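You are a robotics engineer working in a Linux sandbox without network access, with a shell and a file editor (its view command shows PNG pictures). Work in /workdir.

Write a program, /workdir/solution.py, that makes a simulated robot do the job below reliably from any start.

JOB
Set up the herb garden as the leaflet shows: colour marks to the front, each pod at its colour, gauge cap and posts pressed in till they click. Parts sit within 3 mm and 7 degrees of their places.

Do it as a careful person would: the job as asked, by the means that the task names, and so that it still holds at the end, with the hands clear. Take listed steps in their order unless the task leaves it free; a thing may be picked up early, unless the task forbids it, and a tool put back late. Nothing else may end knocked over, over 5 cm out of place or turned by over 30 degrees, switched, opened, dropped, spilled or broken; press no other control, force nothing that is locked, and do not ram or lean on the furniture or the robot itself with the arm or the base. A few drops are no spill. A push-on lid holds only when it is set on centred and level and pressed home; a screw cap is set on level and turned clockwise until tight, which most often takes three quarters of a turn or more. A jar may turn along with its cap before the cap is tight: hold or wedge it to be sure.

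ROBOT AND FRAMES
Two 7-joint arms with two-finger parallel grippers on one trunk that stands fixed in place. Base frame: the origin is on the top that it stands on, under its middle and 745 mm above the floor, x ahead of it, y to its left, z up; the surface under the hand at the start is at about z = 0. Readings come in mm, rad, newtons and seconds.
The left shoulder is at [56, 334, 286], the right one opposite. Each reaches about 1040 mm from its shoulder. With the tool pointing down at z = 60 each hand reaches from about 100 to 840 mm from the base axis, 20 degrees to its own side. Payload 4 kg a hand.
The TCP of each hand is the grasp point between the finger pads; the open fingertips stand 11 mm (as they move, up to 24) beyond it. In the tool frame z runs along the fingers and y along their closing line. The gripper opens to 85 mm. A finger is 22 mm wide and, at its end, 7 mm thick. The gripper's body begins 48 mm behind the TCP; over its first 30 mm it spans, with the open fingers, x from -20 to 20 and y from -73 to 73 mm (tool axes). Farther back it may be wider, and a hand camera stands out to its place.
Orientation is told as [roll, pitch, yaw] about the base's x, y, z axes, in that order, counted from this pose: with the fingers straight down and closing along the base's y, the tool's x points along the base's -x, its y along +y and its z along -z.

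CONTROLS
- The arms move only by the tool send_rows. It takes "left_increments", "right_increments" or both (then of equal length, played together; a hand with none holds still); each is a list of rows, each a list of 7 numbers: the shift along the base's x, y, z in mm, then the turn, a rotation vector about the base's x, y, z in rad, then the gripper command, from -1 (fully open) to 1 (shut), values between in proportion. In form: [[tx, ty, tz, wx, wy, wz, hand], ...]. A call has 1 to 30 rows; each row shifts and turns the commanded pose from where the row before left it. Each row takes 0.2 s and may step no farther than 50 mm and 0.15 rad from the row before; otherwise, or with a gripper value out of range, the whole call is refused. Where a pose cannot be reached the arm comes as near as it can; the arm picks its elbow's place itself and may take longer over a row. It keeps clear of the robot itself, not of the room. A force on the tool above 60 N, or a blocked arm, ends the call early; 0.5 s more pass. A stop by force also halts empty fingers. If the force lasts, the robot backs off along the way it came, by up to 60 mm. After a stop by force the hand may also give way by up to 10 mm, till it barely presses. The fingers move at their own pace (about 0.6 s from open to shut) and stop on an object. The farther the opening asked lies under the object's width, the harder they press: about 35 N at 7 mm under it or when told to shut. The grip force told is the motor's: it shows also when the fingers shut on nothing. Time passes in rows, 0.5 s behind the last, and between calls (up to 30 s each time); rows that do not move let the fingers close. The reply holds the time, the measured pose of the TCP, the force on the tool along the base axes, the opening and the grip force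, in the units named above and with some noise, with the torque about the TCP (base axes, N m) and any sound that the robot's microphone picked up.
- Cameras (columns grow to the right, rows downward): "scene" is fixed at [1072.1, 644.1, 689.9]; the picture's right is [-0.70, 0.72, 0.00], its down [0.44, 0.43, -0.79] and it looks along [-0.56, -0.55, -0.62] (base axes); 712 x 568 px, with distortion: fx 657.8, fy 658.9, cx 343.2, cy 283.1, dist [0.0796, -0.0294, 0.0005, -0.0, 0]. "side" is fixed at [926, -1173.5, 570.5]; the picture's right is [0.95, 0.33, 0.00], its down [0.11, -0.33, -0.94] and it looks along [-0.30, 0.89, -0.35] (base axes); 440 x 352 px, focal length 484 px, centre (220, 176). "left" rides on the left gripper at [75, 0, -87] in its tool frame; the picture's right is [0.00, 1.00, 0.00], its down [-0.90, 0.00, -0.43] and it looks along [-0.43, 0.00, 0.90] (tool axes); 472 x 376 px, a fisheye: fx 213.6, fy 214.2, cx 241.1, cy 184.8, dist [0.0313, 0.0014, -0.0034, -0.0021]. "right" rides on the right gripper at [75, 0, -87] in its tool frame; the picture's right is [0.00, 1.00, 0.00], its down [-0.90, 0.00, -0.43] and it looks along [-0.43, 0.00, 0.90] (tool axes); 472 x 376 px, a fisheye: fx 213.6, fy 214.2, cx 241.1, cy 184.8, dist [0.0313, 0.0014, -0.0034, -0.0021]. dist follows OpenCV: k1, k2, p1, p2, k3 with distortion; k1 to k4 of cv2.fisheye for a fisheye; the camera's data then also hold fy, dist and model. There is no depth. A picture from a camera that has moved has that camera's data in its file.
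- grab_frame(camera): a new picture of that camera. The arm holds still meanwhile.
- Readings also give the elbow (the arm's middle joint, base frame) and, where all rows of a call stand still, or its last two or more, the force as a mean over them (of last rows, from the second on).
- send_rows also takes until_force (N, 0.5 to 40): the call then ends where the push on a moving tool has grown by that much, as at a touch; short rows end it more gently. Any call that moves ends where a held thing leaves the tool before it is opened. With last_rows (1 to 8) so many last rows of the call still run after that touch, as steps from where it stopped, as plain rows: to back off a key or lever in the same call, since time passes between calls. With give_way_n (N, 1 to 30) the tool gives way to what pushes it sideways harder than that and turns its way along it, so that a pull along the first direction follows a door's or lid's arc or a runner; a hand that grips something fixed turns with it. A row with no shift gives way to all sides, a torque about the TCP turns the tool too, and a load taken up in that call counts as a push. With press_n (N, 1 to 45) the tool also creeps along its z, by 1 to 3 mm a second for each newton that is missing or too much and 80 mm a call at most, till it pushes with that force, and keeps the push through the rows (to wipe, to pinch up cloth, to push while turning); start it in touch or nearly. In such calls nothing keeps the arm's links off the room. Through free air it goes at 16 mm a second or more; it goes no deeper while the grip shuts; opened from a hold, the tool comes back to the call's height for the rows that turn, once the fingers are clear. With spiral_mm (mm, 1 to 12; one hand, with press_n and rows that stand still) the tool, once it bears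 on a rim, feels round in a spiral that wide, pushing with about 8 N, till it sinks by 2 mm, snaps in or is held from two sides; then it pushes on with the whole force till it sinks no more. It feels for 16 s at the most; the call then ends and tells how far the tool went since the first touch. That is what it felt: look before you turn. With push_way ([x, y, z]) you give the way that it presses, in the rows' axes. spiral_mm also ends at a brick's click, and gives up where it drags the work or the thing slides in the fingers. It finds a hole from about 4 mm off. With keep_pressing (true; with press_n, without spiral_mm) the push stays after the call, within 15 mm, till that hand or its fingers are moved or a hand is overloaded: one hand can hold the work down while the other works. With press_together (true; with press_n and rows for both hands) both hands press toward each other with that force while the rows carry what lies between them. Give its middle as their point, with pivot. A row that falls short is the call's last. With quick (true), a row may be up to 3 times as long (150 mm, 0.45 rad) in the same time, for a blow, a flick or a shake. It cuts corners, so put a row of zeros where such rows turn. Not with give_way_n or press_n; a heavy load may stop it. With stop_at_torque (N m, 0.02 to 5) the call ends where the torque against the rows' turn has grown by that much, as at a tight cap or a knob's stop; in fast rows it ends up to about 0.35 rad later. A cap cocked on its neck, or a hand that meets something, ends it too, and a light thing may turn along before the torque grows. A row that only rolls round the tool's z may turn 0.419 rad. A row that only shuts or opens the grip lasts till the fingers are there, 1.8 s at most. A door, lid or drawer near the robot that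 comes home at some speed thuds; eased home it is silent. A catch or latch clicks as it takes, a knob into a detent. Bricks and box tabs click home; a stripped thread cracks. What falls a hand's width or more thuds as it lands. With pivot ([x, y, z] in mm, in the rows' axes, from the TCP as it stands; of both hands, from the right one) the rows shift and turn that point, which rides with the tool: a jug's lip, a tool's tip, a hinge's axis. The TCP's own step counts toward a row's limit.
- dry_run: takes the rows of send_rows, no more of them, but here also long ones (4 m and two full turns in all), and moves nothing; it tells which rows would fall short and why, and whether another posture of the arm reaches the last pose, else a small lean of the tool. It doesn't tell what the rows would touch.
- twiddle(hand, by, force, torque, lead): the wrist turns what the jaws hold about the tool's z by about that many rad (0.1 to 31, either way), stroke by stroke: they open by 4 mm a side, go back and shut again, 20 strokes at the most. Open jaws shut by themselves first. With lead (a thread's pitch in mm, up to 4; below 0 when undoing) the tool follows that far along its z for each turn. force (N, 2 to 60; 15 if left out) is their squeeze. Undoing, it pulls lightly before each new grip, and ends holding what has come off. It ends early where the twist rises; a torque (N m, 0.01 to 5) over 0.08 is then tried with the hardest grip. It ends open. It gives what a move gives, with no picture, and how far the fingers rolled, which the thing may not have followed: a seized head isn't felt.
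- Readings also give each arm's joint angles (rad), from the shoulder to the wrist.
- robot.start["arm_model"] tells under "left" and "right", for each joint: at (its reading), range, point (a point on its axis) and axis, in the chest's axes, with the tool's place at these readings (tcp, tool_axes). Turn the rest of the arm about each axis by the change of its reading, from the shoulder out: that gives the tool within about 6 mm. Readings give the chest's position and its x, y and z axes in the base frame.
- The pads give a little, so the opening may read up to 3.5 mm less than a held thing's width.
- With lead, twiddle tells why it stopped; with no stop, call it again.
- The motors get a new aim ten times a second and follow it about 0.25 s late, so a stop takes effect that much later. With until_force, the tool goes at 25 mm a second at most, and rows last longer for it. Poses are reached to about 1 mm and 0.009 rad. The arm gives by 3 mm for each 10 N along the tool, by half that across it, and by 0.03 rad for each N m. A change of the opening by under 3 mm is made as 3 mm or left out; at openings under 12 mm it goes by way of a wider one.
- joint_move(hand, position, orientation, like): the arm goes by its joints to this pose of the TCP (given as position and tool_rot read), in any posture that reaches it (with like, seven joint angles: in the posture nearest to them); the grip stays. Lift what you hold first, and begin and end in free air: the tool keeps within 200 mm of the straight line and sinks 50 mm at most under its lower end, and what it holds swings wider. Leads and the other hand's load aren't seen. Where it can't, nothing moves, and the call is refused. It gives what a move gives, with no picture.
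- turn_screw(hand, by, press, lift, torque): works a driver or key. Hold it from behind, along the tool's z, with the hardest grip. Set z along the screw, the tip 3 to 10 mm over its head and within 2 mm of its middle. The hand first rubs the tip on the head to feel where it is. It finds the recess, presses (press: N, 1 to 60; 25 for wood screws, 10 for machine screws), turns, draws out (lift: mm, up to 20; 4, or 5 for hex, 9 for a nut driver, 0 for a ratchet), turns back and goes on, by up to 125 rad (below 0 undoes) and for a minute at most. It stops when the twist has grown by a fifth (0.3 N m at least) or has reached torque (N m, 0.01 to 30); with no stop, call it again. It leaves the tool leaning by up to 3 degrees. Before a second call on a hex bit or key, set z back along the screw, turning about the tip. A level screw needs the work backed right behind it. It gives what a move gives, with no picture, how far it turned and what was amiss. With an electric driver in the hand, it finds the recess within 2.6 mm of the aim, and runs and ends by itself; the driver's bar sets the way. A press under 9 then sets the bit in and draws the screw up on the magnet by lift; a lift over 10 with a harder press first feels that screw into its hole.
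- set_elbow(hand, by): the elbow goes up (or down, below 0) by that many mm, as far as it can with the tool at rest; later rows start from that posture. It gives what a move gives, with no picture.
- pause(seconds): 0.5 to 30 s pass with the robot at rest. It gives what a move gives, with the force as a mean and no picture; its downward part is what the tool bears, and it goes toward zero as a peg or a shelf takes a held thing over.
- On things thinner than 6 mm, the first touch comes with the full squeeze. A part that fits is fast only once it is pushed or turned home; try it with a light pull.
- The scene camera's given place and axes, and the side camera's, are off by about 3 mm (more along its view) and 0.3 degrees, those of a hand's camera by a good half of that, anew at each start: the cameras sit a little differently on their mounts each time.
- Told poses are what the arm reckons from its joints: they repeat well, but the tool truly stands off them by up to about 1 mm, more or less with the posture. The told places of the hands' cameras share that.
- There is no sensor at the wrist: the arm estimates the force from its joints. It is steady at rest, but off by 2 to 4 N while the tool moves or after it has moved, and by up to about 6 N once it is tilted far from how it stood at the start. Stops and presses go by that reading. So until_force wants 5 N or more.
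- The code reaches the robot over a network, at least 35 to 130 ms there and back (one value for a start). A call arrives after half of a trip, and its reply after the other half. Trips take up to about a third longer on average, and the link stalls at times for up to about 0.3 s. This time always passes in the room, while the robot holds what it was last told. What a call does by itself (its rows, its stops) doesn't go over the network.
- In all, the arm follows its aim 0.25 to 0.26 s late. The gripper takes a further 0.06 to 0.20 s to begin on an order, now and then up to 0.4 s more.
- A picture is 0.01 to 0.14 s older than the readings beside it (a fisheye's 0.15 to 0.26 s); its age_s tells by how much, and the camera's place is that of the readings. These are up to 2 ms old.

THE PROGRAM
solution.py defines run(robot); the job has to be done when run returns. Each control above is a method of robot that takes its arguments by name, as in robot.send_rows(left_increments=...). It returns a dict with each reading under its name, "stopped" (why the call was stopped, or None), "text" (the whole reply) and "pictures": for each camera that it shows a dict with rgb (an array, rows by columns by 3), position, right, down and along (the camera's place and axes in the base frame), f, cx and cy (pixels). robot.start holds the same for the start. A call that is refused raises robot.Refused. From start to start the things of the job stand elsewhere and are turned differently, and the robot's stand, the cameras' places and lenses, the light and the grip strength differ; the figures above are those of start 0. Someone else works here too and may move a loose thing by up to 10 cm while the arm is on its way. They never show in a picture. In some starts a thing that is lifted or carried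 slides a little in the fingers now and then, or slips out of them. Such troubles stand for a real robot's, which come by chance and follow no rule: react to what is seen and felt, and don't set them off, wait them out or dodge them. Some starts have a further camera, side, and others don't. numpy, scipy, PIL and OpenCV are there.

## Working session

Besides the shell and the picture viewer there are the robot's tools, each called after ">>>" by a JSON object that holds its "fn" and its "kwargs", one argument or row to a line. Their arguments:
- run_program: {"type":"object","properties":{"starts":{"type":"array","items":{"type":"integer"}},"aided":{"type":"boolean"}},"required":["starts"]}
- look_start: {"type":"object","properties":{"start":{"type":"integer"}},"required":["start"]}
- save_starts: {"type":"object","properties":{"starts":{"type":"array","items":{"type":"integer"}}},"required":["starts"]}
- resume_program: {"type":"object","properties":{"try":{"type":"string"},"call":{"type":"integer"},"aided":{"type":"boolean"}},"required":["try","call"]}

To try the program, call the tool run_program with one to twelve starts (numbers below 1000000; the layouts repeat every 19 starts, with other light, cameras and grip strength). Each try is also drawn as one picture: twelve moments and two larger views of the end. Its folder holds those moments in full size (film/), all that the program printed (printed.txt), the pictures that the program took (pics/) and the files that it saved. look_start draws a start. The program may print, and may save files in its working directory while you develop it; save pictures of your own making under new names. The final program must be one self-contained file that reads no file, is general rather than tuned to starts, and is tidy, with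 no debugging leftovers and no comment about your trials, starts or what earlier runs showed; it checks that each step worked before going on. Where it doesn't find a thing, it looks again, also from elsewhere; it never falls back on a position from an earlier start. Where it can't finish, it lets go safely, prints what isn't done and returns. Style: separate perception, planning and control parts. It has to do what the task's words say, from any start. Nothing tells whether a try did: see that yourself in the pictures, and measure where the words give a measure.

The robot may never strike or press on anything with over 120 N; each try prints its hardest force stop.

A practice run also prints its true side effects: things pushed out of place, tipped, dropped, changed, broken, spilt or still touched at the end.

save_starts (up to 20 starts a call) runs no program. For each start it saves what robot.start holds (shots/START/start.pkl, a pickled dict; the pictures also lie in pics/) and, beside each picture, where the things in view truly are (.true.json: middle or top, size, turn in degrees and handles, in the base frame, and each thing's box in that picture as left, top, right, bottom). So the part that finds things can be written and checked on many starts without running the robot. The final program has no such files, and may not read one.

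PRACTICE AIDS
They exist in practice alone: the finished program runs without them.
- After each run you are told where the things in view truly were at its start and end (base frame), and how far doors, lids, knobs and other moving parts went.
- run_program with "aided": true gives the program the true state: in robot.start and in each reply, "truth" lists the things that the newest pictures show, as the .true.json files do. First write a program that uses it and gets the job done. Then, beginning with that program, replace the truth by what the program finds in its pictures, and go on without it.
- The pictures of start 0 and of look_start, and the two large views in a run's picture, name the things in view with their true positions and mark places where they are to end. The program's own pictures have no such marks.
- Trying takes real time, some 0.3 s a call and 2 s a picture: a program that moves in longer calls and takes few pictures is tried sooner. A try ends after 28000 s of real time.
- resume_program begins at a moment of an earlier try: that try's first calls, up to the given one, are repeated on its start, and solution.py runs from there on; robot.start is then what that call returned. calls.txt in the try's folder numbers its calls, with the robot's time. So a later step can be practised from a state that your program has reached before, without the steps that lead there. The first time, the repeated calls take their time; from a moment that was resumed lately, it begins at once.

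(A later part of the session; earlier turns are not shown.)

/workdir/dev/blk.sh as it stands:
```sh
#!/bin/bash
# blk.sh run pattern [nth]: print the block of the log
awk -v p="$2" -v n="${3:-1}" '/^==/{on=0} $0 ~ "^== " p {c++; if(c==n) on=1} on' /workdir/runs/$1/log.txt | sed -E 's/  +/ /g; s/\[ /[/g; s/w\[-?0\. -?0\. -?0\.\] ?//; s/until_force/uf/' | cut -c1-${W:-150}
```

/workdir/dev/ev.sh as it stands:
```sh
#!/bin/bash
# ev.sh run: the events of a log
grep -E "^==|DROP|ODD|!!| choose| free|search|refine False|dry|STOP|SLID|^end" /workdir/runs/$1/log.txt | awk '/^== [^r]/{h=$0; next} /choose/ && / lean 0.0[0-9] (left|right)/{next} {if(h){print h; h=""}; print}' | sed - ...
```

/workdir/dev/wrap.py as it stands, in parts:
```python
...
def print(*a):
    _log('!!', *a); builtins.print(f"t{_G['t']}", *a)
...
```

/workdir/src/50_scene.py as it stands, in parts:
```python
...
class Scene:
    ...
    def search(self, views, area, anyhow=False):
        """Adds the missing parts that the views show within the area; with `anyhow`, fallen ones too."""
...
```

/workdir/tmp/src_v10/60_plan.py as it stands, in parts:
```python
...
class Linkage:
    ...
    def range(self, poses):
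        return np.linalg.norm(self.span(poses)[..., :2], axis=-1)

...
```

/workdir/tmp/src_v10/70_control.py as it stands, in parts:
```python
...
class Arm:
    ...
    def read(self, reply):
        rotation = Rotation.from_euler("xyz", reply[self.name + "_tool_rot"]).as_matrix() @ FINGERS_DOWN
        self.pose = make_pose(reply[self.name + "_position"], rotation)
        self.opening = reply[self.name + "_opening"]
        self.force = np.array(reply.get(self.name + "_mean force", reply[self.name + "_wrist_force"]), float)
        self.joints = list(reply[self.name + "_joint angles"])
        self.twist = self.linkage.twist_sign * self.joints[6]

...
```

>>> {"fn": "run_program", "kwargs": {
  "starts": [1003,1008,114,1001,1002,1010],
  "aided": true
}}

```text
start 1003: the program ran to its end; ended at 586 s after 469 calls; force stops 0; side effects: none; picture: runs/025_start1003/film.png
truly, at the start (base frame, mm): herb garden tank middle [552.0, 26.0, 35.0], turned 94.0 degrees; planting deck middle [479.0, -385.0, 24.0], turned -179.0 degrees; level float middle [393.0, 339.0, 51.0], turned 91.0 degrees; pod basket middle [651.0, 266.0, 27.0], turned 91.0 degrees; basil pod middle [522.0, 340.0, 31.0], turned 91.0 degrees; pod dome middle [650.0, 416.0, 26.0], turned 91.0 degrees; pod basket middle [587.0, 266.0, 27.0], turned 91.0 degrees; chive pod middle [650.0, 341.0, 31.0], turned 91.0 degrees; pod dome middle [586.0, 416.0, 26.0], turned 91.0 degrees; pod basket middle [523.0, 265.0, 27.0], turned 91.0 degrees; dill pod middle [458.0, 339.0, 31.0], turned 91.0 degrees; pod dome middle [522.0, 415.0, 26.0], turned 91.0 degrees; pod basket middle [459.0, 264.0, 27.0], turned 91.0 degrees; chilli pod middle [586.0, 341.0, 31.0], turned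 91.0 degrees; pod dome middle [458.0, 414.0, 26.0], turned 91.0 degrees; grow lamp middle [505.0, -270.0, 28.0], turned -179.0 degrees
truly, at the end (base frame, mm): herb garden tank middle [547.0, 12.0, 35.0], turned 93.0 degrees; planting deck middle [547.0, 13.0, 74.0], turned 93.0 degrees; level float middle [547.0, 12.0, 53.0], turned 64.0 degrees; pod basket middle [553.0, -91.0, 61.0], turned 61.0 degrees; basil pod middle [552.0, -92.0, 68.0], turned 47.0 degrees; pod dome middle [553.0, -91.0, 92.0], turned 32.0 degrees; pod basket middle [549.0, -34.0, 61.0], turned 34.0 degrees; chive pod middle [549.0, -34.0, 68.0], turned 36.0 degrees; pod dome middle [549.0, -34.0, 92.0], turned 17.0 degrees; pod basket middle [545.0, 60.0, 61.0], turned 35.0 degrees; dill pod middle [546.0, 60.0, 68.0], turned 64.0 degrees; pod dome middle [545.0, 60.0, 92.0], turned 14.0 degrees; pod basket middle [541.0, 117.0, 61.0], turned 63.0 degrees; chilli pod middle [541.0, 118.0, 68.0], turned 63.0 degrees; pod dome middle [541.0, 117.0, 92.0], turned 48.0 degrees; grow lamp middle [547.0, 12.0, 225.0], turned -87.0 degrees
t586.4 The herb garden is set up.

start 1008: the program ran to its end; ended at 644 s after 461 calls; force stops 0; side effects: none; picture: runs/025_start1008/film.png
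truly, at the start (base frame, mm): herb garden tank middle [461.0, -50.0, 35.0], turned 66.0 degrees; planting deck middle [419.0, -448.0, 24.0], turned -176.0 degrees; level float middle [334.0, 298.0, 51.0], turned 91.0 degrees; pod basket middle [592.0, 228.0, 27.0], turned 91.0 degrees; basil pod middle [463.0, 301.0, 31.0], turned 91.0 degrees; pod dome middle [589.0, 378.0, 26.0], turned 91.0 degrees; pod basket middle [528.0, 227.0, 27.0], turned 91.0 degrees; chive pod middle [591.0, 303.0, 31.0], turned 91.0 degrees; pod dome middle [525.0, 377.0, 26.0], turned 91.0 degrees; pod basket middle [464.0, 226.0, 27.0], turned 91.0 degrees; dill pod middle [399.0, 300.0, 31.0], turned 91.0 degrees; pod dome middle [461.0, 376.0, 26.0], turned 91.0 degrees; pod basket middle [400.0, 225.0, 27.0], turned 91.0 degrees; chilli pod middle [527.0, 302.0, 31.0], turned 91.0 degrees; pod dome middle [397.0, 375.0, 26.0], turned 91.0 degrees; grow lamp middle [440.0, -331.0, 28.0], turned -176.0 degrees
truly, at the end (base frame, mm): herb garden tank middle [450.0, -49.0, 35.0], turned 65.0 degrees; planting deck middle [451.0, -49.0, 74.0], turned 65.0 degrees; level float middle [451.0, -49.0, 53.0], turned 64.0 degrees; pod basket middle [432.0, -91.0, 61.0], turned 65.0 degrees; basil pod middle [408.0, -143.0, 68.0], turned 23.0 degrees; pod dome middle [407.0, -142.0, 92.0], turned 6.0 degrees; pod basket middle [407.0, -143.0, 61.0], turned 51.0 degrees; chive pod middle [433.0, -91.0, 68.0], turned 20.0 degrees; pod dome middle [432.0, -91.0, 92.0], turned -10.0 degrees; pod basket middle [471.0, -7.0, 61.0], turned 7.0 degrees; dill pod middle [472.0, -7.0, 68.0], turned 54.0 degrees; pod dome middle [471.0, -7.0, 92.0], turned -10.0 degrees; pod basket middle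 [496.0, 46.0, 61.0], turned 41.0 degrees; chilli pod middle [496.0, 45.0, 68.0], turned 73.0 degrees; pod dome middle [496.0, 46.0, 92.0], turned 19.0 degrees; grow lamp middle [450.0, -49.0, 225.0], turned -115.0 degrees
t643.5 The herb garden is set up.

start 114: the program ran to its end; ended at 545 s after 450 calls; force stops 0; side effects: none; picture: runs/025_start114/film.png
truly, at the start (base frame, mm): herb garden tank middle [532.0, -9.0, 35.0], turned -165.0 degrees; planting deck middle [510.0, -363.0, 24.0], turned -176.0 degrees; level float middle [391.0, 339.0, 51.0], turned 93.0 degrees; pod basket middle [651.0, 279.0, 27.0], turned 93.0 degrees; basil pod middle [519.0, 346.0, 31.0], turned 93.0 degrees; pod dome middle [643.0, 428.0, 26.0], turned 93.0 degrees; pod basket middle [588.0, 275.0, 27.0], turned 93.0 degrees; chive pod middle [647.0, 353.0, 31.0], turned 93.0 degrees; pod dome middle [579.0, 425.0, 26.0], turned 93.0 degrees; pod basket middle [524.0, 271.0, 27.0], turned 93.0 degrees; dill pod middle [455.0, 342.0, 31.0], turned 93.0 degrees; pod dome middle [515.0, 421.0, 26.0], turned 93.0 degrees; pod basket middle [460.0, 267.0, 27.0], turned 93.0 degrees; chilli pod middle [583.0, 350.0, 31.0], turned 93.0 degrees; pod dome middle [451.0, 417.0, 26.0], turned 93.0 degrees; grow lamp middle [529.0, -246.0, 28.0], turned -176.0 degrees
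truly, at the end (base frame, mm): herb garden tank middle [530.0, -12.0, 35.0], turned -164.0 degrees; planting deck middle [530.0, -12.0, 74.0], turned -164.0 degrees; level float middle [530.0, -12.0, 53.0], turned 49.0 degrees; pod basket middle [629.0, 15.0, 61.0], turned 70.0 degrees; basil pod middle [630.0, 16.0, 68.0], turned 63.0 degrees; pod dome middle [629.0, 15.0, 92.0], turned 65.0 degrees; pod basket middle [575.0, 1.0, 61.0], turned 78.0 degrees; chive pod middle [575.0, 1.0, 68.0], turned 64.0 degrees; pod dome middle [575.0, 1.0, 92.0], turned 78.0 degrees; pod basket middle [485.0, -24.0, 61.0], turned 76.0 degrees; dill pod middle [485.0, -23.0, 68.0], turned 29.0 degrees; pod dome middle [485.0, -24.0, 92.0], turned 74.0 degrees; pod basket middle [429.0, -41.0, 61.0], turned 49.0 degrees; chilli pod middle [428.0, -41.0, 68.0], turned 49.0 degrees; pod dome middle [429.0, -41.0, 92.0], turned 49.0 degrees; grow lamp middle [530.0, -12.0, 225.0], turned -165.0 degrees
t544.9 The herb garden is set up.

start 1001: the program ran to its end; ended at 698 s after 550 calls; force stops 0; side effects: none; picture: runs/025_start1001/film.png
truly, at the start (base frame, mm): herb garden tank middle [535.0, -106.0, 35.0], turned 84.0 degrees; planting deck middle [483.0, -500.0, 24.0], turned -177.0 degrees; level float middle [388.0, 245.0, 51.0], turned 90.0 degrees; pod basket middle [645.0, 170.0, 27.0], turned 90.0 degrees; basil pod middle [517.0, 245.0, 31.0], turned 90.0 degrees; pod dome middle [645.0, 320.0, 26.0], turned 90.0 degrees; pod basket middle [581.0, 170.0, 27.0], turned 90.0 degrees; chive pod middle [645.0, 245.0, 31.0], turned 90.0 degrees; pod dome middle [581.0, 320.0, 26.0], turned 90.0 degrees; pod basket middle [517.0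, 170.0, 27.0], turned 90.0 degrees; dill pod middle [453.0, 245.0, 31.0], turned 90.0 degrees; pod dome middle [517.0, 320.0, 26.0], turned 90.0 degrees; pod basket middle [439.0, 148.0, 27.0], turned 11.0 degrees; chilli pod middle [581.0, 245.0, 31.0], turned 90.0 degrees; pod dome middle [444.0, 301.0, 26.0], turned 102.0 degrees; grow lamp middle [407.0, -392.0, 28.0], turned -3.0 degrees
truly, at the end (base frame, mm): herb garden tank middle [532.0, -104.0, 35.0], turned 83.0 degrees; planting deck middle [532.0, -104.0, 74.0], turned 83.0 degrees; level float middle [531.0, -103.0, 53.0], turned 53.0 degrees; pod basket middle [538.0, -57.0, 61.0], turned 24.0 degrees; basil pod middle [519.0, -206.0, 68.0], turned 59.0 degrees; pod dome middle [518.0, -206.0, 92.0], turned 34.0 degrees; pod basket middle [545.0, -2.0, 61.0], turned 57.0 degrees; chive pod middle [524.0, -150.0, 68.0], turned 23.0 degrees; pod dome middle [526.0, -151.0, 92.0], turned 25.0 degrees; pod basket middle [519.0, -206.0, 61.0], turned 56.0 degrees; dill pod middle [538.0, -58.0, 68.0], turned 68.0 degrees; pod dome middle [538.0, -57.0, 92.0], turned 5.0 degrees; pod basket middle [526.0, -151.0, 61.0], turned -11.0 degrees; chilli pod middle [545.0, -2.0, 68.0], turned 66.0 degrees; pod dome middle [545.0, -2.0, 92.0], turned 79.0 degrees; grow lamp middle [531.0, -105.0, 225.0], turned 83.0 degrees
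t698.4 The herb garden is set up.

start 1002: the program ran to its end; ended at 622 s after 461 calls; force stops 0; side effects: none; picture: runs/025_start1002/film.png
truly, at the start (base frame, mm): herb garden tank middle [526.0, -20.0, 35.0], turned 12.0 degrees; planting deck middle [482.0, -393.0, 24.0], turned 179.0 degrees; level float middle [400.0, 342.0, 51.0], turned 86.0 degrees; pod basket middle [651.0, 250.0, 27.0], turned 86.0 degrees; basil pod middle [528.0, 333.0, 31.0], turned 86.0 degrees; pod dome middle [661.0, 400.0, 26.0], turned 86.0 degrees; pod basket middle [587.0, 254.0, 27.0], turned 86.0 degrees; chive pod middle [656.0, 325.0, 31.0], turned 86.0 degrees; pod dome middle [597.0, 404.0, 26.0], turned 86.0 degrees; pod basket middle [523.0, 259.0, 27.0], turned 86.0 degrees; dill pod middle [464.0, 338.0, 31.0], turned 86.0 degrees; pod dome middle [533.0, 408.0, 26.0], turned 86.0 degrees; pod basket middle [452.0, 272.0, 27.0], turned -179.0 degrees; chilli pod middle [592.0, 329.0, 31.0], turned 86.0 degrees; pod dome middle [466.0, 433.0, 26.0], turned -171.0 degrees; grow lamp middle [512.0, -278.0, 28.0], turned 179.0 degrees
truly, at the end (base frame, mm): herb garden tank middle [517.0, -19.0, 35.0], turned 12.0 degrees; planting deck middle [517.0, -19.0, 74.0], turned 12.0 degrees; level float middle [517.0, -18.0, 53.0], turned 51.0 degrees; pod basket middle [416.0, -42.0, 61.0], turned 53.0 degrees; basil pod middle [415.0, -43.0, 68.0], turned 53.0 degrees; pod dome middle [416.0, -42.0, 92.0], turned 73.0 degrees; pod basket middle [472.0, -29.0, 61.0], turned 67.0 degrees; chive pod middle [473.0, -29.0, 68.0], turned 67.0 degrees; pod dome middle [472.0, -29.0, 92.0], turned 83.0 degrees; pod basket middle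 [564.0, -9.0, 61.0], turned 72.0 degrees; dill pod middle [566.0, -8.0, 68.0], turned 46.0 degrees; pod dome middle [564.0, -9.0, 92.0], turned 89.0 degrees; pod basket middle [619.0, 3.0, 61.0], turned 140.0 degrees; chilli pod middle [618.0, 3.0, 68.0], turned 47.0 degrees; pod dome middle [620.0, 3.0, 92.0], turned 138.0 degrees; grow lamp middle [517.0, -18.0, 225.0], turned -168.0 degrees
t621.6 The herb garden is set up.

start 1010: the program ran to its end; ended at 590 s after 461 calls; force stops 0; side effects: none; picture: runs/025_start1010/film.png
truly, at the start (base frame, mm): herb garden tank middle [483.0, 21.0, 35.0], turned -78.0 degrees; planting deck middle [505.0, -376.0, 24.0], turned -179.0 degrees; level float middle [402.0, 349.0, 51.0], turned 88.0 degrees; pod basket middle [657.0, 267.0, 27.0], turned 88.0 degrees; basil pod middle [531.0, 346.0, 31.0], turned 88.0 degrees; pod dome middle [661.0, 417.0, 26.0], turned 88.0 degrees; pod basket middle [598.0, 259.0, 27.0], turned 89.0 degrees; chive pod middle [659.0, 342.0, 31.0], turned 88.0 degrees; pod dome middle [598.0, 419.0, 26.0], turned 88.0 degrees; pod basket middle [529.0, 271.0, 27.0], turned 88.0 degrees; dill pod middle [467.0, 347.0, 31.0], turned 88.0 degrees; pod dome middle [534.0, 421.0, 26.0], turned 88.0 degrees; pod basket middle [465.0, 272.0, 27.0], turned 88.0 degrees; chilli pod middle [595.0, 344.0, 31.0], turned 88.0 degrees; pod dome middle [470.0, 422.0, 26.0], turned 88.0 degrees; grow lamp middle [530.0, -261.0, 28.0], turned -179.0 degrees
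truly, at the end (base frame, mm): herb garden tank middle [478.0, 15.0, 35.0], turned -78.0 degrees; planting deck middle [479.0, 16.0, 74.0], turned -78.0 degrees; level float middle [479.0, 16.0, 53.0], turned 55.0 degrees; pod basket middle [469.0, 62.0, 61.0], turned 68.0 degrees; basil pod middle [458.0, 117.0, 68.0], turned 54.0 degrees; pod dome middle [488.0, -29.0, 92.0], turned 40.0 degrees; pod basket middle [457.0, 117.0, 61.0], turned 69.0 degrees; chive pod middle [470.0, 61.0, 68.0], turned 39.0 degrees; pod dome middle [469.0, 62.0, 92.0], turned 42.0 degrees; pod basket middle [488.0, -29.0, 61.0], turned 40.0 degrees; dill pod middle [489.0, -31.0, 68.0], turned 40.0 degrees; pod dome middle [457.0, 117.0, 92.0], turned 41.0 degrees; pod basket middle [500.0, -86.0, 61.0], turned 55.0 degrees; chilli pod middle [500.0, -87.0, 68.0], turned 40.0 degrees; pod dome middle [500.0, -86.0, 92.0], turned -35.0 degrees; grow lamp middle [479.0, 15.0, 225.0], turned -78.0 degrees
t590.0 The herb garden is set up.
```

```bash
cd /workdir; for s in 1003 1008 1002 1010 1001; do echo "#### $s"; grep -E "^==|  garden" runs/025_start$s/log.txt | sed -E 's/  +/ /g; s/\[ /[/g; s/ cpu [0-9]+//' | awk '/^==/{h=$2" "$3; next} {gsub(/\[/,""); x=$4; y=$5; d=sqrt((x-px)^2+(y-py)^2); if(NR>2 && d>2.0) print h, "moved", d, $0; px=x; py=y}' | cut -c1-140; done; for s in 1001 1008; do dev/ev.sh 025_start$s; done
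```

```text
#### 1003
deck 0 moved 15.1924  garden True 0.96/0.94/337 547.4 12. 0.1] yaw 92.99 tilt 0. 0.]
#### 1008
deck 0 moved 4.1  garden True 0.82/0.79/976 457. -49.7 -0.3] yaw 65.27 tilt -1. 0.]
dome -47.0 moved 4.03113  garden True 0.83/0.80/616 453.6 -47.3 -0.4] yaw 63.91 tilt -0. -0.]
dome 104.0 moved 4.20476  garden True 0.67/0.63/517 450.2 -48.6 0.2] yaw 64.65 tilt 0. 0.]
#### 1002
deck 0 moved 5.44243  garden True 0.82/0.78/847 521.8 -21.2 -0.2] yaw 11.60 tilt 0. 0.]
dome -104.0 moved 2.20227  garden True 0.76/0.68/574 519.4 -23.2 -0.2] yaw 11.93 tilt 0. 0.]
dome 47.0 moved 6.12699  garden True 0.75/0.66/609 512.5 -20.7 -0.3] yaw 11.99 tilt 0. 0.]
dome 104.0 moved 2.82843  garden True 0.76/0.71/467 515.9 -18. -0.2] yaw 12.22 tilt 0. 0.]
post 148.5 moved 2.35372  garden True 0.88/0.70/253 517. -17.7 0. ] yaw 12.35 tilt 0. -0.]
#### 1010
deck 0 moved 7  garden True 0.78/0.75/816 478.5 14.8 0.5] yaw -78.10 tilt 0. 1.]
review t547.3 moved 2.19317  garden True 0.87/0.86/590 478.3 15.5 0.1] yaw -78.35 tilt -0. 0.]
#### 1001
deck 0 moved 3.60555  garden True 0.78/0.71/965 532.5 -104.4 0.5] yaw 82.95 tilt 1. 1.]
basket 47.0 moved 2.54951  garden True 0.81/0.79/519 530.4 -104.4 -0.2] yaw 82.38 tilt 0. -0.]
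review t655.2 moved 2.1587  garden True 0.83/0.82/603 531.7 -103.8 -0. ] yaw 82.93 tilt 0. 0.]
review t655.2 moved 2.2  garden True 0.89/0.87/545 533.9 -103.8 -0.1] yaw 82.89 tilt 0. -0.]
lamp 0 moved 2.54951  garden True 0.97/0.90/262 532. -105.5 -0. ] yaw 82.88 tilt -0. 0.]
lamp 0 moved 15.6285  garden False 0.88/0.33/244 530. -121. 0.] yaw 82.88 tilt 0. 0.]
 search, missing then ['deck', 'lamp', 'green pod', 'purple pod', 'yellow pod', 'red pod', 'basket', 'dome', 'cap']
      6  search, missing then ['deck', 'lamp', 'cap']
 search, missing then ['deck', 'cap']
      8  search, missing then []
== yellow pod 47.0 t433.1
== red pod 104.0 t455.2
== post 148.5 t620.9
== review t655.2
== lamp 0 t663.9
!! The herb garden is set up.
end t698.4 joints [0.98 0.99 0.85 2.15 0.41 1.67 2.52] [1.03 0.98 1.03 2.32 0.43 1.65 2.54]
 search, missing then ['green pod', 'purple pod', 'yellow pod', 'red pod', 'basket', 'dome', 'float', 'post']
 search, missing then []
== yellow pod 47.0 t335.2
      2  true held - belief, tool axes [1.5 0.5 4.9] tilt 0 vs 0.2 SLID
== red pod 104.0 t357.8
== post 148.5 t564.1
== review t598.9
== lamp 0 t610.2
!! The herb garden is set up.
end t643.5 joints [0.9 0.96 1. 2.32 0.7 1.5 2.64] [1.28 1.04 1.07 2.23 0.61 1.51 2.46]
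```

```bash
cd /workdir; W=190 dev/blk.sh 025_start1003 cap
```

```text
== cap 0 t153.6 cpu 37
 choose 123 cap [644. -382. 26.] lean 0.00 right pitch 0.0 cost 1.1 to [546. 13. 70.] lean 0.00
 #102 t156.5 r n9 d[145.6 11.7 -244.5] w[-0. 0. 462.] -> [577.1, -400.2, 120.4] F[-0.1 -0.7 0.1] o85.2/0.1 
 pic 35 right #103
 refine True cap edge 0.70 [643.9 -381.8 4.1] yaw -0.00 tilt [0. 0.]
 #105 t158.1 r n4 d[65.1 17.4 -31.3] -> [643.3, -382.4, 89.1] F[-0.6 -1.5 -0.8] o46.5/0.1 
 pic 36 right #106
 refine True cap edge 0.64 [643.7 -382. 4.1] yaw 0.00 tilt [1. -2.]
 #107 t160.4 r n8 d[0. 0. -37.4] {'uf': 8.0} -> [643.2, -382.9, 51.3] F[0. -1.5 -1.2] o46.5/0.0 
 #108 t162.1 r n1 d[0. 0. 0.] -> [643.2, -383.0, 51.6] F[-0. -1.4 -0.9] o31.5/35.8 
 #109 t164.0 r n7 d[0. 0. 55.] -> [643.5, -383.0, 107.8] F[-0.5 -0.5 -0.8] o31.5/35.8 
 #110 t167.2 l n13 d[-115.9 398. 222.1] w[0. -1. 1464.] -> [431.2, 411.4, 366.4] F[-1. -0.6 -0.4] o26.7/0.0 
 #112 t171.0 r n16 d[-98.1 394.3 60.2] w[1. -4. 574.] -> [544.6, 11.8, 167.0] F[-0.3 -1.1 -0.4] o31.5/36.5 
 pic 37 right #113
 pic 38 scene #114
 held 0.69 moved [-0.6 0.5 -0.8] [-0. 1. -0.]
 garden True 0.80/0.76/771 [547.9 13. 0.2] yaw 93.00 tilt [0. -0.]
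 #115 t172.7 r n2 d[2.2 0.2 0. ] -> [546.5, 12.3, 167.3] F[-0.6 -1.3 -0.6] o31.5/36.4 
 part in tank frame [-0.7 0.9 120.4] yaw -60.33 tilt [-3. 1.] 1.15
 #116 t174.1 r n4 d[0. 0. -15.4] {'uf': 8.0} -> [546.7, 12.6, 151.9] F[0.2 -1.3 -0.2] o31.5/36.7 
 part in tank frame [-0.5 0.8 105. ] yaw -60.33 tilt [-2. -0.] 0.0
 #117 t175.1 r n2 d[0.5 0.4 0. ] -> [546.8, 12.6, 152.3] F[0.3 -1.3 -0.1] o31.5/36.1 
 #118 t176.0 r n2 d[0.4 0.3 -0.3] -> [547.5, 13.4, 151.3] F[0.1 -0.8 -0.5] o31.5/35.9 
 part in tank frame [0.4 -0.1 104.4] yaw -60.33 tilt [-3. 1.] 0.38
 #119 t178.3 r n8 d[0. 0. -39.4] {'uf': 8.0} -> [547.7, 12.9, 118.8] F[-0.6 -0.9 0.7] o31.5/37.0 TOUCH 
 part in tank frame [-0.2 -0.2 71.9] yaw -60.33 tilt [-2. -0.] 1.0
 #120 t179.2 r n1 d[0. 0. 0.] -> [547.7, 12.9, 118.6] F[-0.4 -0.9 -0. ] o40.5/0.1 
 #121 t180.4 r n3 d[0. 0. 43.4] -> [548.0, 13.6, 162.6] F[0.1 -0.9 -0.4] o40.8/0.1 
 pic 39 right #122
 garden True 0.78/0.75/836 [548. 13.6 0.3] yaw 93.02 tilt [0. -0.]
 #123 t181.8 r n1 d[0. 0. 0.] -> [548.1, 13.4, 162.0] F[0.1 -0.9 -0.5] o0.0/24.4 
 #125 t183.0 r n3 d[0.4 0.6 -11.1] w[-3. 3. -5.] -> [548.0, 13.4, 150.6] F[0.5 -0.5 -0.2] o0.0/24.7 
 #126 t184.6 r n4 d[0. 0. -17.] {'uf': 8.0} -> [548.5, 13.6, 141.2] F[-0.4 -0.4 0.3] o0.0/26.9 TOUCH 
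 #127 t185.8 r n3 d[0. 0. -7.] -> [548.8, 13.8, 141.0] F[-3. -2. 9.7] o0.0/27.1 
 #128 t186.9 r n3 d[-0.5 -0.3 -7. ] -> [549.0, 13.8, 140.8] F[-4.1 -2.4 18.1] o0.0/27.0 
 #129 t188.1 r n3 d[-0.6 -0.4 -7. ] -> [548.1, 13.8, 139.8] F[-7.6 -5.7 26.9] o0.0/27.4 {'heard': 'snap'}
 #130 t189.4 r n4 d[1.1 0.7 24. ] -> [548.5, 14.1, 144.5] F[0.1 -0.7 -0.9] o0.0/25.6 
 #131 t190.4 r n2 d[0. 0. 25.] -> [548.2, 14.0, 169.6] F[0.4 -0.2 -0.9] o0.0/25.0 
 saved state 3 at call 131
```

```bash
cd /workdir; grep -E "^tank|calib" runs/025_start1003/log.txt; W=190 dev/blk.sh 025_start1003 deck; W=190 dev/blk.sh 025_start1002 dome 3
```

```text
 calib 0.97/0.91/1821 (array([ 1.69, -0.64, -1.87]), array([1. , 1.8, 0.3])) tank [551.5  26.3   0.7] yaw 93.68 tilt [0. 0.]
 calib 0.97/0.89/1815 (array([ 1.25,  0.22, -1.2 ]), array([-0.8,  1.2,  0.3])) tank [552.2  26.    0.7] yaw 93.76 tilt [ 0. -0.]
tank [552.2  26.    0.7] yaw 93.76 tilt [ 0. -0.] missing [] ['green pod', 'purple pod', 'yellow pod', 'red pod']
== deck 0 t64.3 cpu 28
 choose 91 deck [480. -384. 26.] lean 0.00 right pitch 0.0 cost 3.1 to [552. 26. 63.] lean 0.00
 #44 t74.2 r n12 d[7.6 -127.1 -164.1] w[-1. 1. 1292.] -> [463.6, -450.3, 116.7] F[0.6 -0.7 -0.9] o85.2/0.0 
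 pic 17 right #45
 refine True deck edge 0.75 [479.7 -384.3 12.3] yaw -179.09 tilt [2. 3.]
 #47 t75.8 r n4 d[16.7 65.1 -39.1] w[-2. 2. 0.] -> [480.5, -384.6, 77.4] F[-0.5 -1.8 0.6] o40.5/0.1 
 pic 18 right #48
 refine True deck edge 0.74 [479.7 -384.3 12.5] yaw -179.07 tilt [2. 5.]
 #49 t78.0 r n7 d[0. 0. -30.8] {'uf': 8.0} -> [480.3, -384.6, 46.3] F[0.1 -0.8 -0.6] o40.5/0.0 
 #50 t79.6 r n1 d[0. 0. 0.] -> [480.3, -384.9, 46.4] F[-0. -0.8 -0.4] o25.2/35.8 
 #51 t81.6 r n7 d[0. 0. 55.] -> [480.6, -385.0, 102.5] F[0.1 -0.4 -1.8] o25.2/36.1 
 #52 t83.6 l n7 d[14.5 178.5 83.1] w[0. 0. 481.] -> [431.2, 411.6, 365.5] F[0.3 -0.9 -0.7] o85.2/0.1 
 #54 t87.6 r n17 d[71.7 410.1 22.2] w[4. -1. -1525.] -> [551.5, 25.5, 124.3] F[0.4 -0.9 -1.8] o25.2/36.5 
 pic 19 right #55
 true held - belief, tool axes [-2.6 0.7 0. ] tilt 0 vs 0.2
 pic 20 scene #56
 true held - belief, tool axes [-2.6 0.7 1. ] tilt 0 vs 0.2
 held 0.71 moved [-0.9 0.5 -0.2] [1. 10. -3.]
 garden True 0.91/0.89/431 [553.3 26. 0.2] yaw 93.71 tilt [0. 0.]
 part in tank frame [-0.1 0.6 90. ] yaw 0.40 tilt [-0. 12.] 1.56
 #57 t91.1 r n4 d[0. 0. -15.] {'uf': 8.0} -> [552.0, 25.5, 109.3] F[-0.8 -1.4 -1.8] o25.2/36.5 
 part in tank frame [-0.7 1.6 75.4] yaw 0.45 tilt [1. 12.] 0.0
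 #58 t92.0 r n2 d[2. 0.8 -0.4] w[0. 12. -8.] -> [553.2, 26.7, 108.9] F[0.1 -1.1 -1.6] o25.2/36.8 
 #59 t93.1 r n2 d[0.5 -0.3 0. ] w[-0. 0. 2.] -> [553.9, 25.9, 108.7] F[0.2 -1.6 -1.1] o25.2/36.3 
 part in tank frame [-0.4 0. 74.8] yaw -0.12 tilt [0. 2.] 0.52
 #60 t94.5 r n3 d[0. 0. -14.8] {'uf': 8.0} -> [553.9, 25.9, 100.4] F[-0.7 -1.9 -0.4] o25.2/36.4 TOUCH 
 part in tank frame [-0.2 -0.1 66.5] yaw -0.06 tilt [-6. 6.] 1.0
 pic 21 right #61
 true held - belief, tool axes [-0.9 -0.4 0.4] tilt 5 vs 0.6 SLID
 pic 22 scene #62
 true held - belief, tool axes [-0.9 -0.4 0.4] tilt 5 vs 0.6 SLID
 held 0.6 moved [0.5 -0.3 -0.6] [2. 52. -2.]
 #63 t111.5 r n3 d[0. 0. 0.] {'press_n': 10, 'spiral_mm': 4} -> [556.1, 16.0, 99.2] F[-0.2 -2.1 6.1] o25.2/37.2 {'the right tool went since the first touch': [1.8, -10.0, -1.2]}
 part in tank frame [-9.8 -2.4 65.9] yaw -0.71 tilt [-1. 61.] 
 pic 23 right #64
 ODD tank [547.0, 17.0, 35.0] yaw 93.0 tilt 0 true - belief [-6. -9. -0.]
 true held - belief, tool axes [-0.9 -0.3 -0.3] tilt 5 vs 3.4
 pic 24 scene #65
 true held - belief, tool axes [-0.9 -0.3 -0.3] tilt 5 vs 3.4
 held 0.71 moved [0.3 0.2 -1.1] [3. 22. -0.]
 #66 t114.3 r n2 d[0. 0. 20.] -> [554.2, 9.1, 111.9] F[0.7 -1. -2.7] o25.2/36.1 
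 #68 t116.3 r n7 d[1.3 16.9 10.2] w[10. 71. 13.] -> [555.8, 26.7, 122.5] F[0.1 -1.1 -1.8] o25.2/35.8 
 pic 25 right #69
 ODD tank [547.0, 12.0, 35.0] yaw 93.0 tilt 0 true - belief [-6. -14. -0.]
 true held - belief, tool axes [-0.8 0.5 0.5] tilt 0 vs 0.2
 pic 26 scene #70
 true held - belief, tool axes [-0.8 0.5 0.5] tilt 0 vs 0.2
 held 0.93 moved [-0. -0.2 0.1] [3. -0. 1.]
 garden True 0.96/0.94/337 [547.4 12. 0.1] yaw 92.99 tilt [0. 0.]
 #71 t119.5 r n3 d[-7.5 -15.5 0. ] -> [547.9, 10.6, 122.2] F[0.2 -1.8 -2.2] o25.2/36.0 
 part in tank frame [-1.1 1.7 90. ] yaw 0.45 tilt [-4. 3.] 3.04
 #72 t120.8 r n4 d[0. 0. -15.1] {'uf': 8.0} -> [548.3, 10.8, 106.8] F[0.8 -1.4 -1.2] o25.2/36.6 
 part in tank frame [-0.9 1.4 74.7] yaw 0.45 tilt [-4. 2.] 0.0
 #73 t121.8 r n2 d[1.3 1. 0.3] w[0. -0. -8.] -> [549.0, 11.7, 107.9] F[0.2 -1. -1.3] o25.2/36.6 
 #74 t122.8 r n2 d[0.4 0. -0.5] -> [549.7, 12.1, 107.0] F[-0.4 -1.1 -1.7] o25.2/36.0 
 part in tank frame [0.3 -0.1 74.9] yaw -0.06 tilt [-4. 2.] 0.43
 #75 t123.9 r n3 d[0. 0. -14.9] {'uf': 8.0} -> [549.5, 11.7, 94.9] F[-0.9 -1. 4.4] o25.2/36.1 
 part in tank frame [-0.2 0.1 62.7] yaw 0.07 tilt [-1. 3.] 0.0
 #76 t125.3 r n1 d[0. 0. 0.] -> [549.5, 11.7, 94.8] F[0.8 0. 0.4] o35.7/0.0 
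 #77 t126.4 r n3 d[0. 0. 38.6] -> [549.8, 12.1, 131.7] F[0.3 -0.8 -1. ] o35.7/0.0 
 pic 27 right #78
 pic 28 scene #79
 garden True 0.67/0.65/974 [548. 12.9 1.1] yaw 92.89 tilt [1. 0.]
 seated True deck colour None edge [0.66, 0.7] 0.71/0.65/763 [-0. -0.7 62.7] yaw 0.04 tilt [-3. 5.]
 saved state 1 at call 79
== dome 47.0 t421.4 cpu 52
 choose 189 dome [533. 409. 26.] lean 0.00 left pitch 0.0 cost 1.8 to [563. -14. 70.] lean 0.00
 #320 t425.9 l n16 d[-4.5 424.4 -48.9] w[3. -9. 55.] -> [467.4, 391.1, 107.2] F[0. 0.2 -0.3] o85.3/0.1 
 pic 98 left #321
 refine True dome edge 0.52 [532.9 408.5 4. ] yaw 0.00 tilt [-0. -0.]
 #323 t427.4 l n4 d[65. 17.1 -20.1] w[-0. -17. 8.] -> [532.4, 408.5, 87.1] F[0.4 0.4 -0.2] o63.2/0.0 
 pic 99 left #324
 refine True dome edge 0.44 [533. 409. 4.] yaw -0.00 tilt [0. 0.]
 #325 t430.1 l n10 d[0. 0. -49.9] {'uf': 8.0} -> [532.1, 407.8, 36.7] F[0.5 0.3 0.5] o62.9/0.1 
 #326 t431.4 l n1 d[0. 0. 0.] -> [532.2, 407.7, 36.9] F[0.4 0.3 0.9] o47.3/10.9 
 #327 t433.4 l n7 d[0. 0. 55.] -> [532.3, 407.4, 91.9] F[1.5 -0.9 -0.7] o47.3/11.6 
 #329 t437.3 l n16 d[29.4 -422.9 69.8] w[1. -3. -53.] -> [562.0, -14.7, 162.1] F[0.2 0.3 0.9] o47.3/11.5 
 pic 100 left #330
 true held - belief, tool axes [0.4 -0.1 0. ] tilt 0 vs 0.3
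 pic 101 scene #331
 true held - belief, tool axes [0.4 -0.1 0. ] tilt 0 vs 0.3
 held 0.6 moved [0.1 0. 0.1] [-0. 0. -0.]
 garden True 0.78/0.73/578 [518. -23.4 0. ] yaw 11.88 tilt [0. 0.]
 part in tank frame [45.7 -0.3 128.9] yaw -14.76 tilt [-4. 2.] 1.32
 #332 t439.7 l n6 d[0. 0. -29.9] {'uf': 8.0} -> [562.2, -14.7, 131.7] F[0.7 -1.3 0. ] o47.3/11.0 
 part in tank frame [46.3 -0.7 98.7] yaw -14.68 tilt [-3. 2.] 0.0
 #333 t440.6 l n2 d[0.4 0.6 0.2] -> [562.2, -13.9, 132.9] F[0.4 -1.2 -0.3] o47.3/11.5 
 part in tank frame [46.5 0.1 99.9] yaw -14.68 tilt [-3. 2.] 0.53
 #334 t442.4 l n7 d[0. 0. -31.9] {'uf': 5.0} -> [562.2, -14.2, 112.7] F[1.2 0.6 -1.7] o48.3/14.6 TOUCH 
 part in tank frame [46.4 -0.2 79.7] yaw -14.68 tilt [-3. 2.] 1.0
 pic 102 left #335
 true held - belief, tool axes [-0.1 0.3 -0.4] tilt 1 vs 0.2
 pic 103 scene #336
 true held - belief, tool axes [-0.1 0.3 -0.4] tilt 1 vs 0.2
 held 0.46 moved [0.3 -0. -2.3] [0. 1. 0.]
 #337 t460.5 l n3 d[0. 0. 0.] {'press_n': 10, 'spiral_mm': 4} -> [561.8, -10.6, 97.1] F[0.6 0.1 7.2] o48.3/18.5 STOP stopped in row 3 (left hand): it sank and bears again, or is held from tw
 part in tank frame [47. 3.7 66.4] yaw -13.59 tilt [-4. -5.] 
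 #338 t461.4 l n1 d[0. 0. 0.] -> [561.8, -10.7, 97.0] F[0.4 -0.1 0.2] o57.5/0.0 
 #339 t462.8 l n4 d[0. 0. 56.4] -> [561.4, -11.2, 153.4] F[1.1 0.1 -0.2] o57.5/0.1 
 pic 104 left #340
 pic 105 scene #341
 garden True 0.75/0.66/609 [512.5 -20.7 -0.3] yaw 11.99 tilt [0. 0.]
 seated True dome colour 0.0 edge [0.34, 0.24] 0.28/0.22/93 [47.2 -0.1 68.8] yaw -15.00 tilt [-3. 1.]
 saved state 14 at call 341
```

```bash
cd /workdir; sed -n 50,175p runs/023_start1003/calls.txt | awk '{printf "%s:%s:%s  ", $1,$2,substr($4,1,4)} END{print ""}'; python3 - <<'EOF'
import cv2,numpy as np
names=['079_right','080_scene','085_right','101_left','110_left','126_right','127_scene','131_right','132_scene','135_right','140_right','141_scene','147_right','151_right','163_left','183_right']
ims=[]
for n in names:
    im=cv2.imread(f'runs/023_start1003/pics/{n}.png')
    if 'scene' in n: im=cv2.resize(im[130:318,200:436],(472,376),interpolation=cv2.INTER_CUBIC)
    im=cv2.resize(im,(400,320)); cv2.putText(im,n,(5,18),0,.6,(0,0,255),2); ims.append(im)
cv2.imwrite('tmp/a.png',np.vstack([np.hstack(ims[i:i+4]) for i in range(0,16,4)]))
EOF
```

```text
50:79.5:send  51:81.0:send  52:82.9:send  53:85.1:send  54:85.2:dry_  55:89.1:send  56:89.2:grab  57:89.2:grab  58:92.0:send  59:93.5:send  60:94.5:send  61:95.4:send  62:96.4:send  63:97.3:send  64:98.3:send  65:99.8:send  66:99.9:grab  67:100.0:grab  68:118.9:send  69:120.4:send  70:121.6:send  71:121.6:grab  72:121.7:grab  73:122.2:dry_  74:124.8:send  75:124.8:grab  76:125.0:dry_  77:126.1:send  78:126.2:grab  79:128.0:send  80:129.2:send  81:131.1:send  82:134.6:send  83:134.7:dry_  84:138.6:send  85:138.7:grab  86:138.7:grab  87:140.8:send  88:141.7:send  89:142.7:send  90:146.8:send  91:148.2:send  92:149.3:send  93:149.4:grab  94:149.5:grab  95:149.9:dry_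  96:152.3:send  97:152.3:grab  98:152.5:dry_  99:153.8:send  100:153.9:grab  101:156.2:send  102:157.8:send  103:159.8:send  104:163.0:send  105:163.0:dry_  106:166.8:send  107:166.8:grab  108:166.9:grab  109:168.9:send  110:169.9:send  111:171.8:send  112:171.8:grab  113:171.9:grab  114:188.5:send  115:188.6:grab  116:188.6:grab  117:190.2:send  118:190.3:dry_  119:191.5:send  120:191.5:grab  121:191.6:grab  122:193.2:send  123:194.4:send  124:195.3:send  125:196.3:send  126:198.3:send  127:198.4:grab  128:198.4:grab  129:214.3:send  130:214.3:grab  131:214.4:grab  132:216.0:send  133:216.1:dry_  134:219.7:send  135:221.6:send  136:223.8:send  137:224.8:send  138:225.9:send  139:226.0:dry_  140:229.0:send  141:229.0:grab  142:229.1:grab  143:229.6:dry_  144:231.7:send  145:231.8:grab  146:231.9:dry_  147:233.3:send  148:233.3:grab  149:235.6:send  150:237.3:send  151:239.2:send  152:242.2:send  153:242.3:dry_  154:245.8:send  155:245.9:grab  156:246.0:grab  157:247.9:send  158:248.9:send  159:250.6:send  160:250.7:grab  161:250.7:grab  162:257.2:send  163:257.3:grab  164:257.3:grab  165:259.0:send  166:259.0:dry_  167:260.2:send  168:260.2:grab  169:260.3:grab  170:262.1:send  171:263.0:send  172:265.4:send  173:265.4:grab  174:265.5:grab  175:270.7:send  
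```

View /workdir/tmp/a.png

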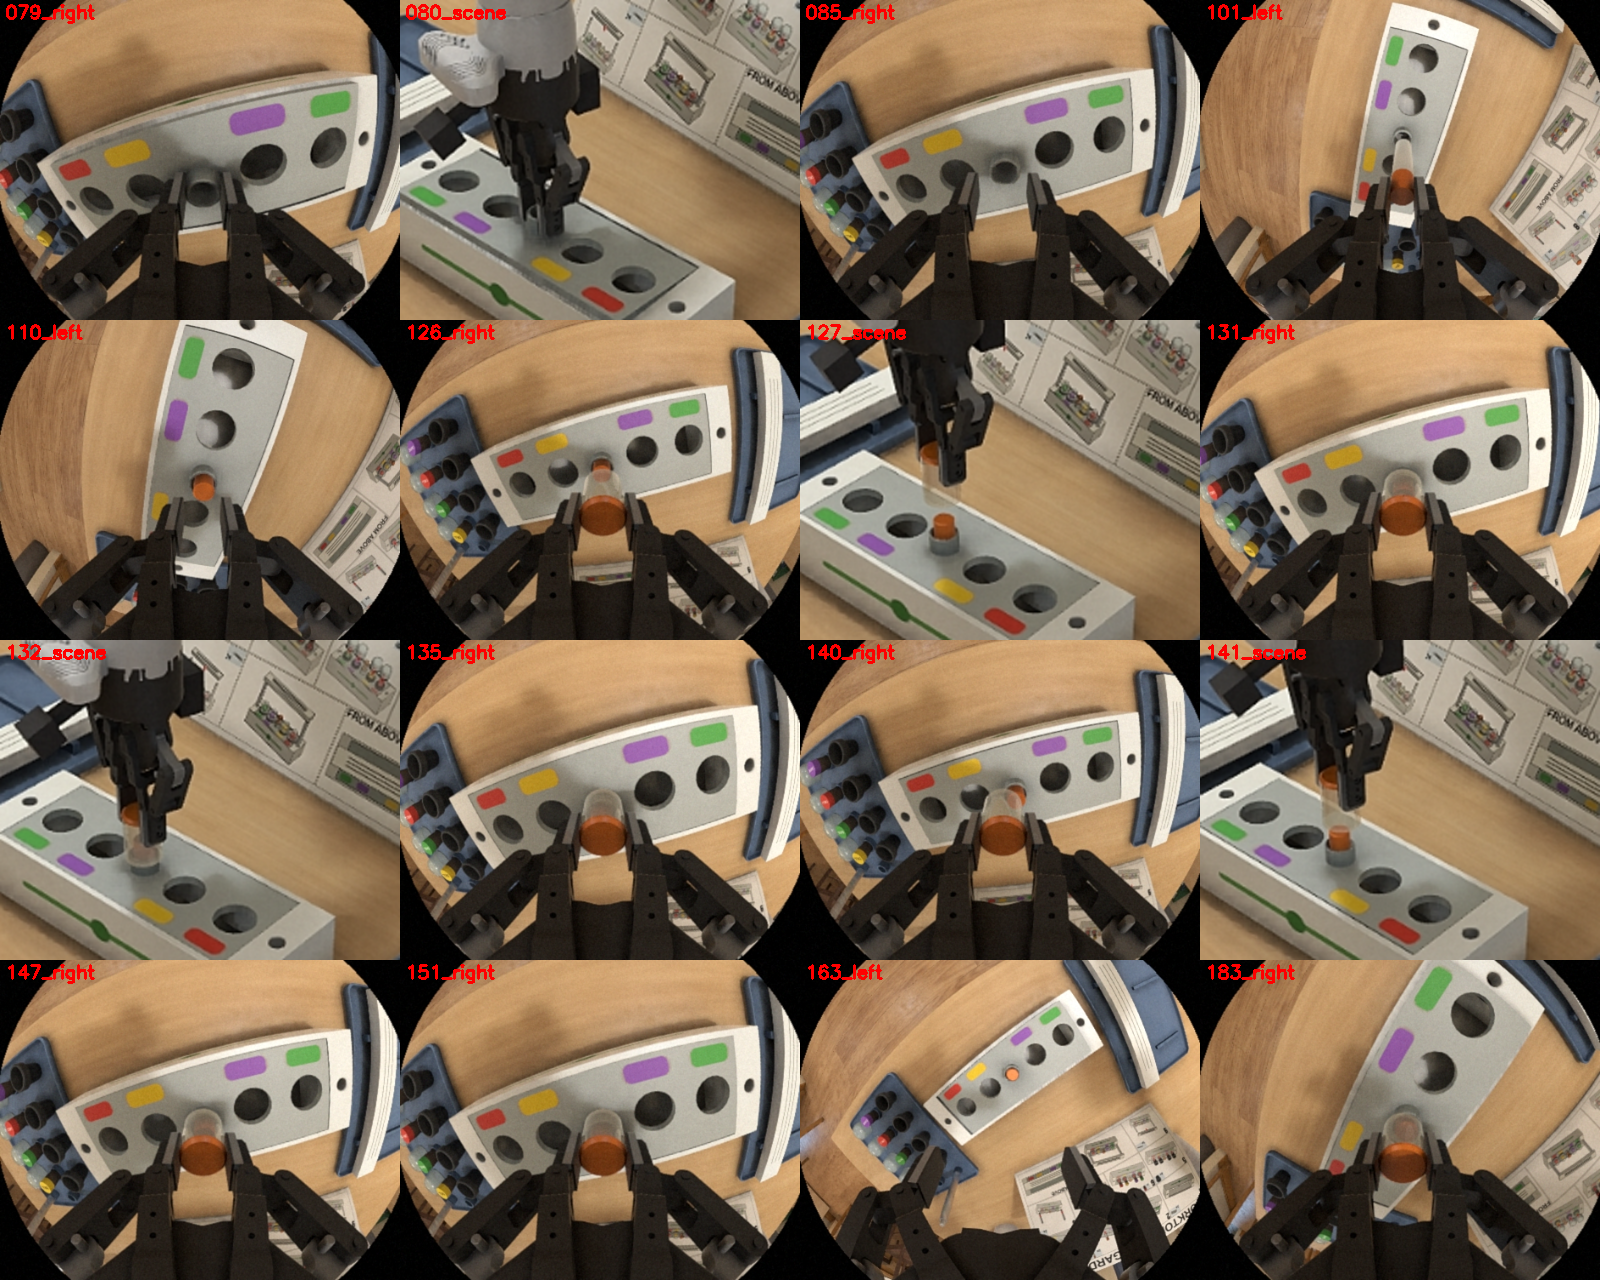

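```bash
cd /workdir; cat > tmp/t42.py <<'EOF'
import re,glob,collections,sys
import numpy as np
runs=sum([sorted(glob.glob(f'runs/{r}_*/log.txt')) for r in sys.argv[1:]],[])
N=collections.Counter(); W=collections.defaultdict(list)
for f in runs:
    for blk in open(f).read().split('== ')[1:]:
        name=blk.split()[0]; name='pod' if name in('green','red','yellow','purple') else name
        if name in('review','recover'): continue
        N[name]+=1
        L=blk.split('\n')
        g=[np.array(re.findall(r'-?\d+\.?\d*',l.split('[')[1].split(']')[0]),float)[:2] for l in L if l.startswith('  garden True')]
        n=0
        for i,l in enumerate(L):
            if 'spiral_mm' in l:
                n+=1
                before=[x for x in L[:i] if 'part in tank frame' in x][-1]; after=[x for x in L[i:] if 'part in tank frame' in x][0]
                p=lambda s:np.array(re.findall(r'-?\d+\.?\d*',s.split('[')[1].split(']')[0]),float)
                t=[float(re.search(r' t(\d+\.?\d*)',x).group(1)) for x in L[:i+1] if x.startswith('   #')]
                why=re.search(r'hand\): (.{0,40})',l)
                W[name].append((f.split('/')[1],n,p(before)[2],(p(after)-p(before)).round(1).tolist(),round(t[-1]-t[-2]),round(np.linalg.norm(g[-1]-g[0]),1),why.group(1) if why else ''))
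for k in N:
    print(k,N[k],len(W[k]))
    for w in W[k][:14]: print('   ',*w)
EOF
python3 tmp/t42.py 022 025
```

```text
deck 18 15
    022_start59 1 65.7 [-1.6, -4.6, -6.3] 19 1.9 
    022_start61 1 66.3 [-2.6, 2.5, -7.7] 19 3.1 
    022_start65 1 66.3 [-2.1, 1.0, -5.3] 13 1.9 it sank and bears again, or is held from
    022_start66 1 66.6 [-1.7, -2.0, -7.3] 19 2.2 
    022_start67 1 66.6 [-6.9, 1.0, -5.9] 19 6.7 
    022_start69 1 66.1 [3.5, 4.4, -5.0] 9 4.6 it sank and bears again, or is held from
    022_start71 1 69.6 [0.3, -3.9, -11.1] 19 2.9 
    022_start74 1 66.0 [1.8, -2.3, -6.1] 19 2.9 
    022_start77 1 70.3 [-1.0, -1.3, -9.2] 9 0.9 it sank and bears again, or is held from
    025_start1001 1 66.5 [1.2, 3.3, -6.9] 19 3.6 
    025_start1002 1 66.3 [-4.4, 0.6, -7.7] 19 5.4 
    025_start1003 1 66.5 [-9.6, -2.3, -0.6] 17 14.1 
    025_start1008 1 66.4 [-3.9, 4.5, -7.9] 19 4.1 
    025_start1010 1 65.9 [3.8, -4.7, -6.5] 19 7.0 
float 18 0
cap 18 0
basket 76 1
    022_start59 1 42.3 [1.8, -4.0, 0.5] 18 0.0 
pod 72 0
dome 72 10
    022_start65 1 79.5 [-0.2, -0.5, -13.3] 18 0.9 
    022_start66 1 76.3 [3.4, -1.2, -12.0] 18 0.6 
    022_start69 1 77.2 [1.3, -0.1, -9.1] 9 0.4 it sank and bears again, or is held from
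    022_start69 1 76.2 [3.3, 2.2, -8.7] 9 0.8 it sank and bears again, or is held from
    022_start71 1 76.2 [2.0, 0.2, -13.3] 18 0.4 
    025_start1002 1 79.7 [-2.0, -3.4, -18.0] 18 2.2 
    025_start1002 1 79.7 [0.6, 3.9, -13.3] 18 6.1 it sank and bears again, or is held from
    025_start1002 1 78.7 [5.2, 0.6, -13.6] 18 2.8 
    025_start1008 1 80.2 [1.7, 4.3, -16.1] 19 4.0 
    025_start1008 1 80.1 [0.1, 1.9, -13.6] 18 4.2 
post 36 0
lamp 18 1
    025_start1002 1 224.5 [-0.9, -0.3, -9.3] 4 1.3 it sank and bears again, or is held from
```

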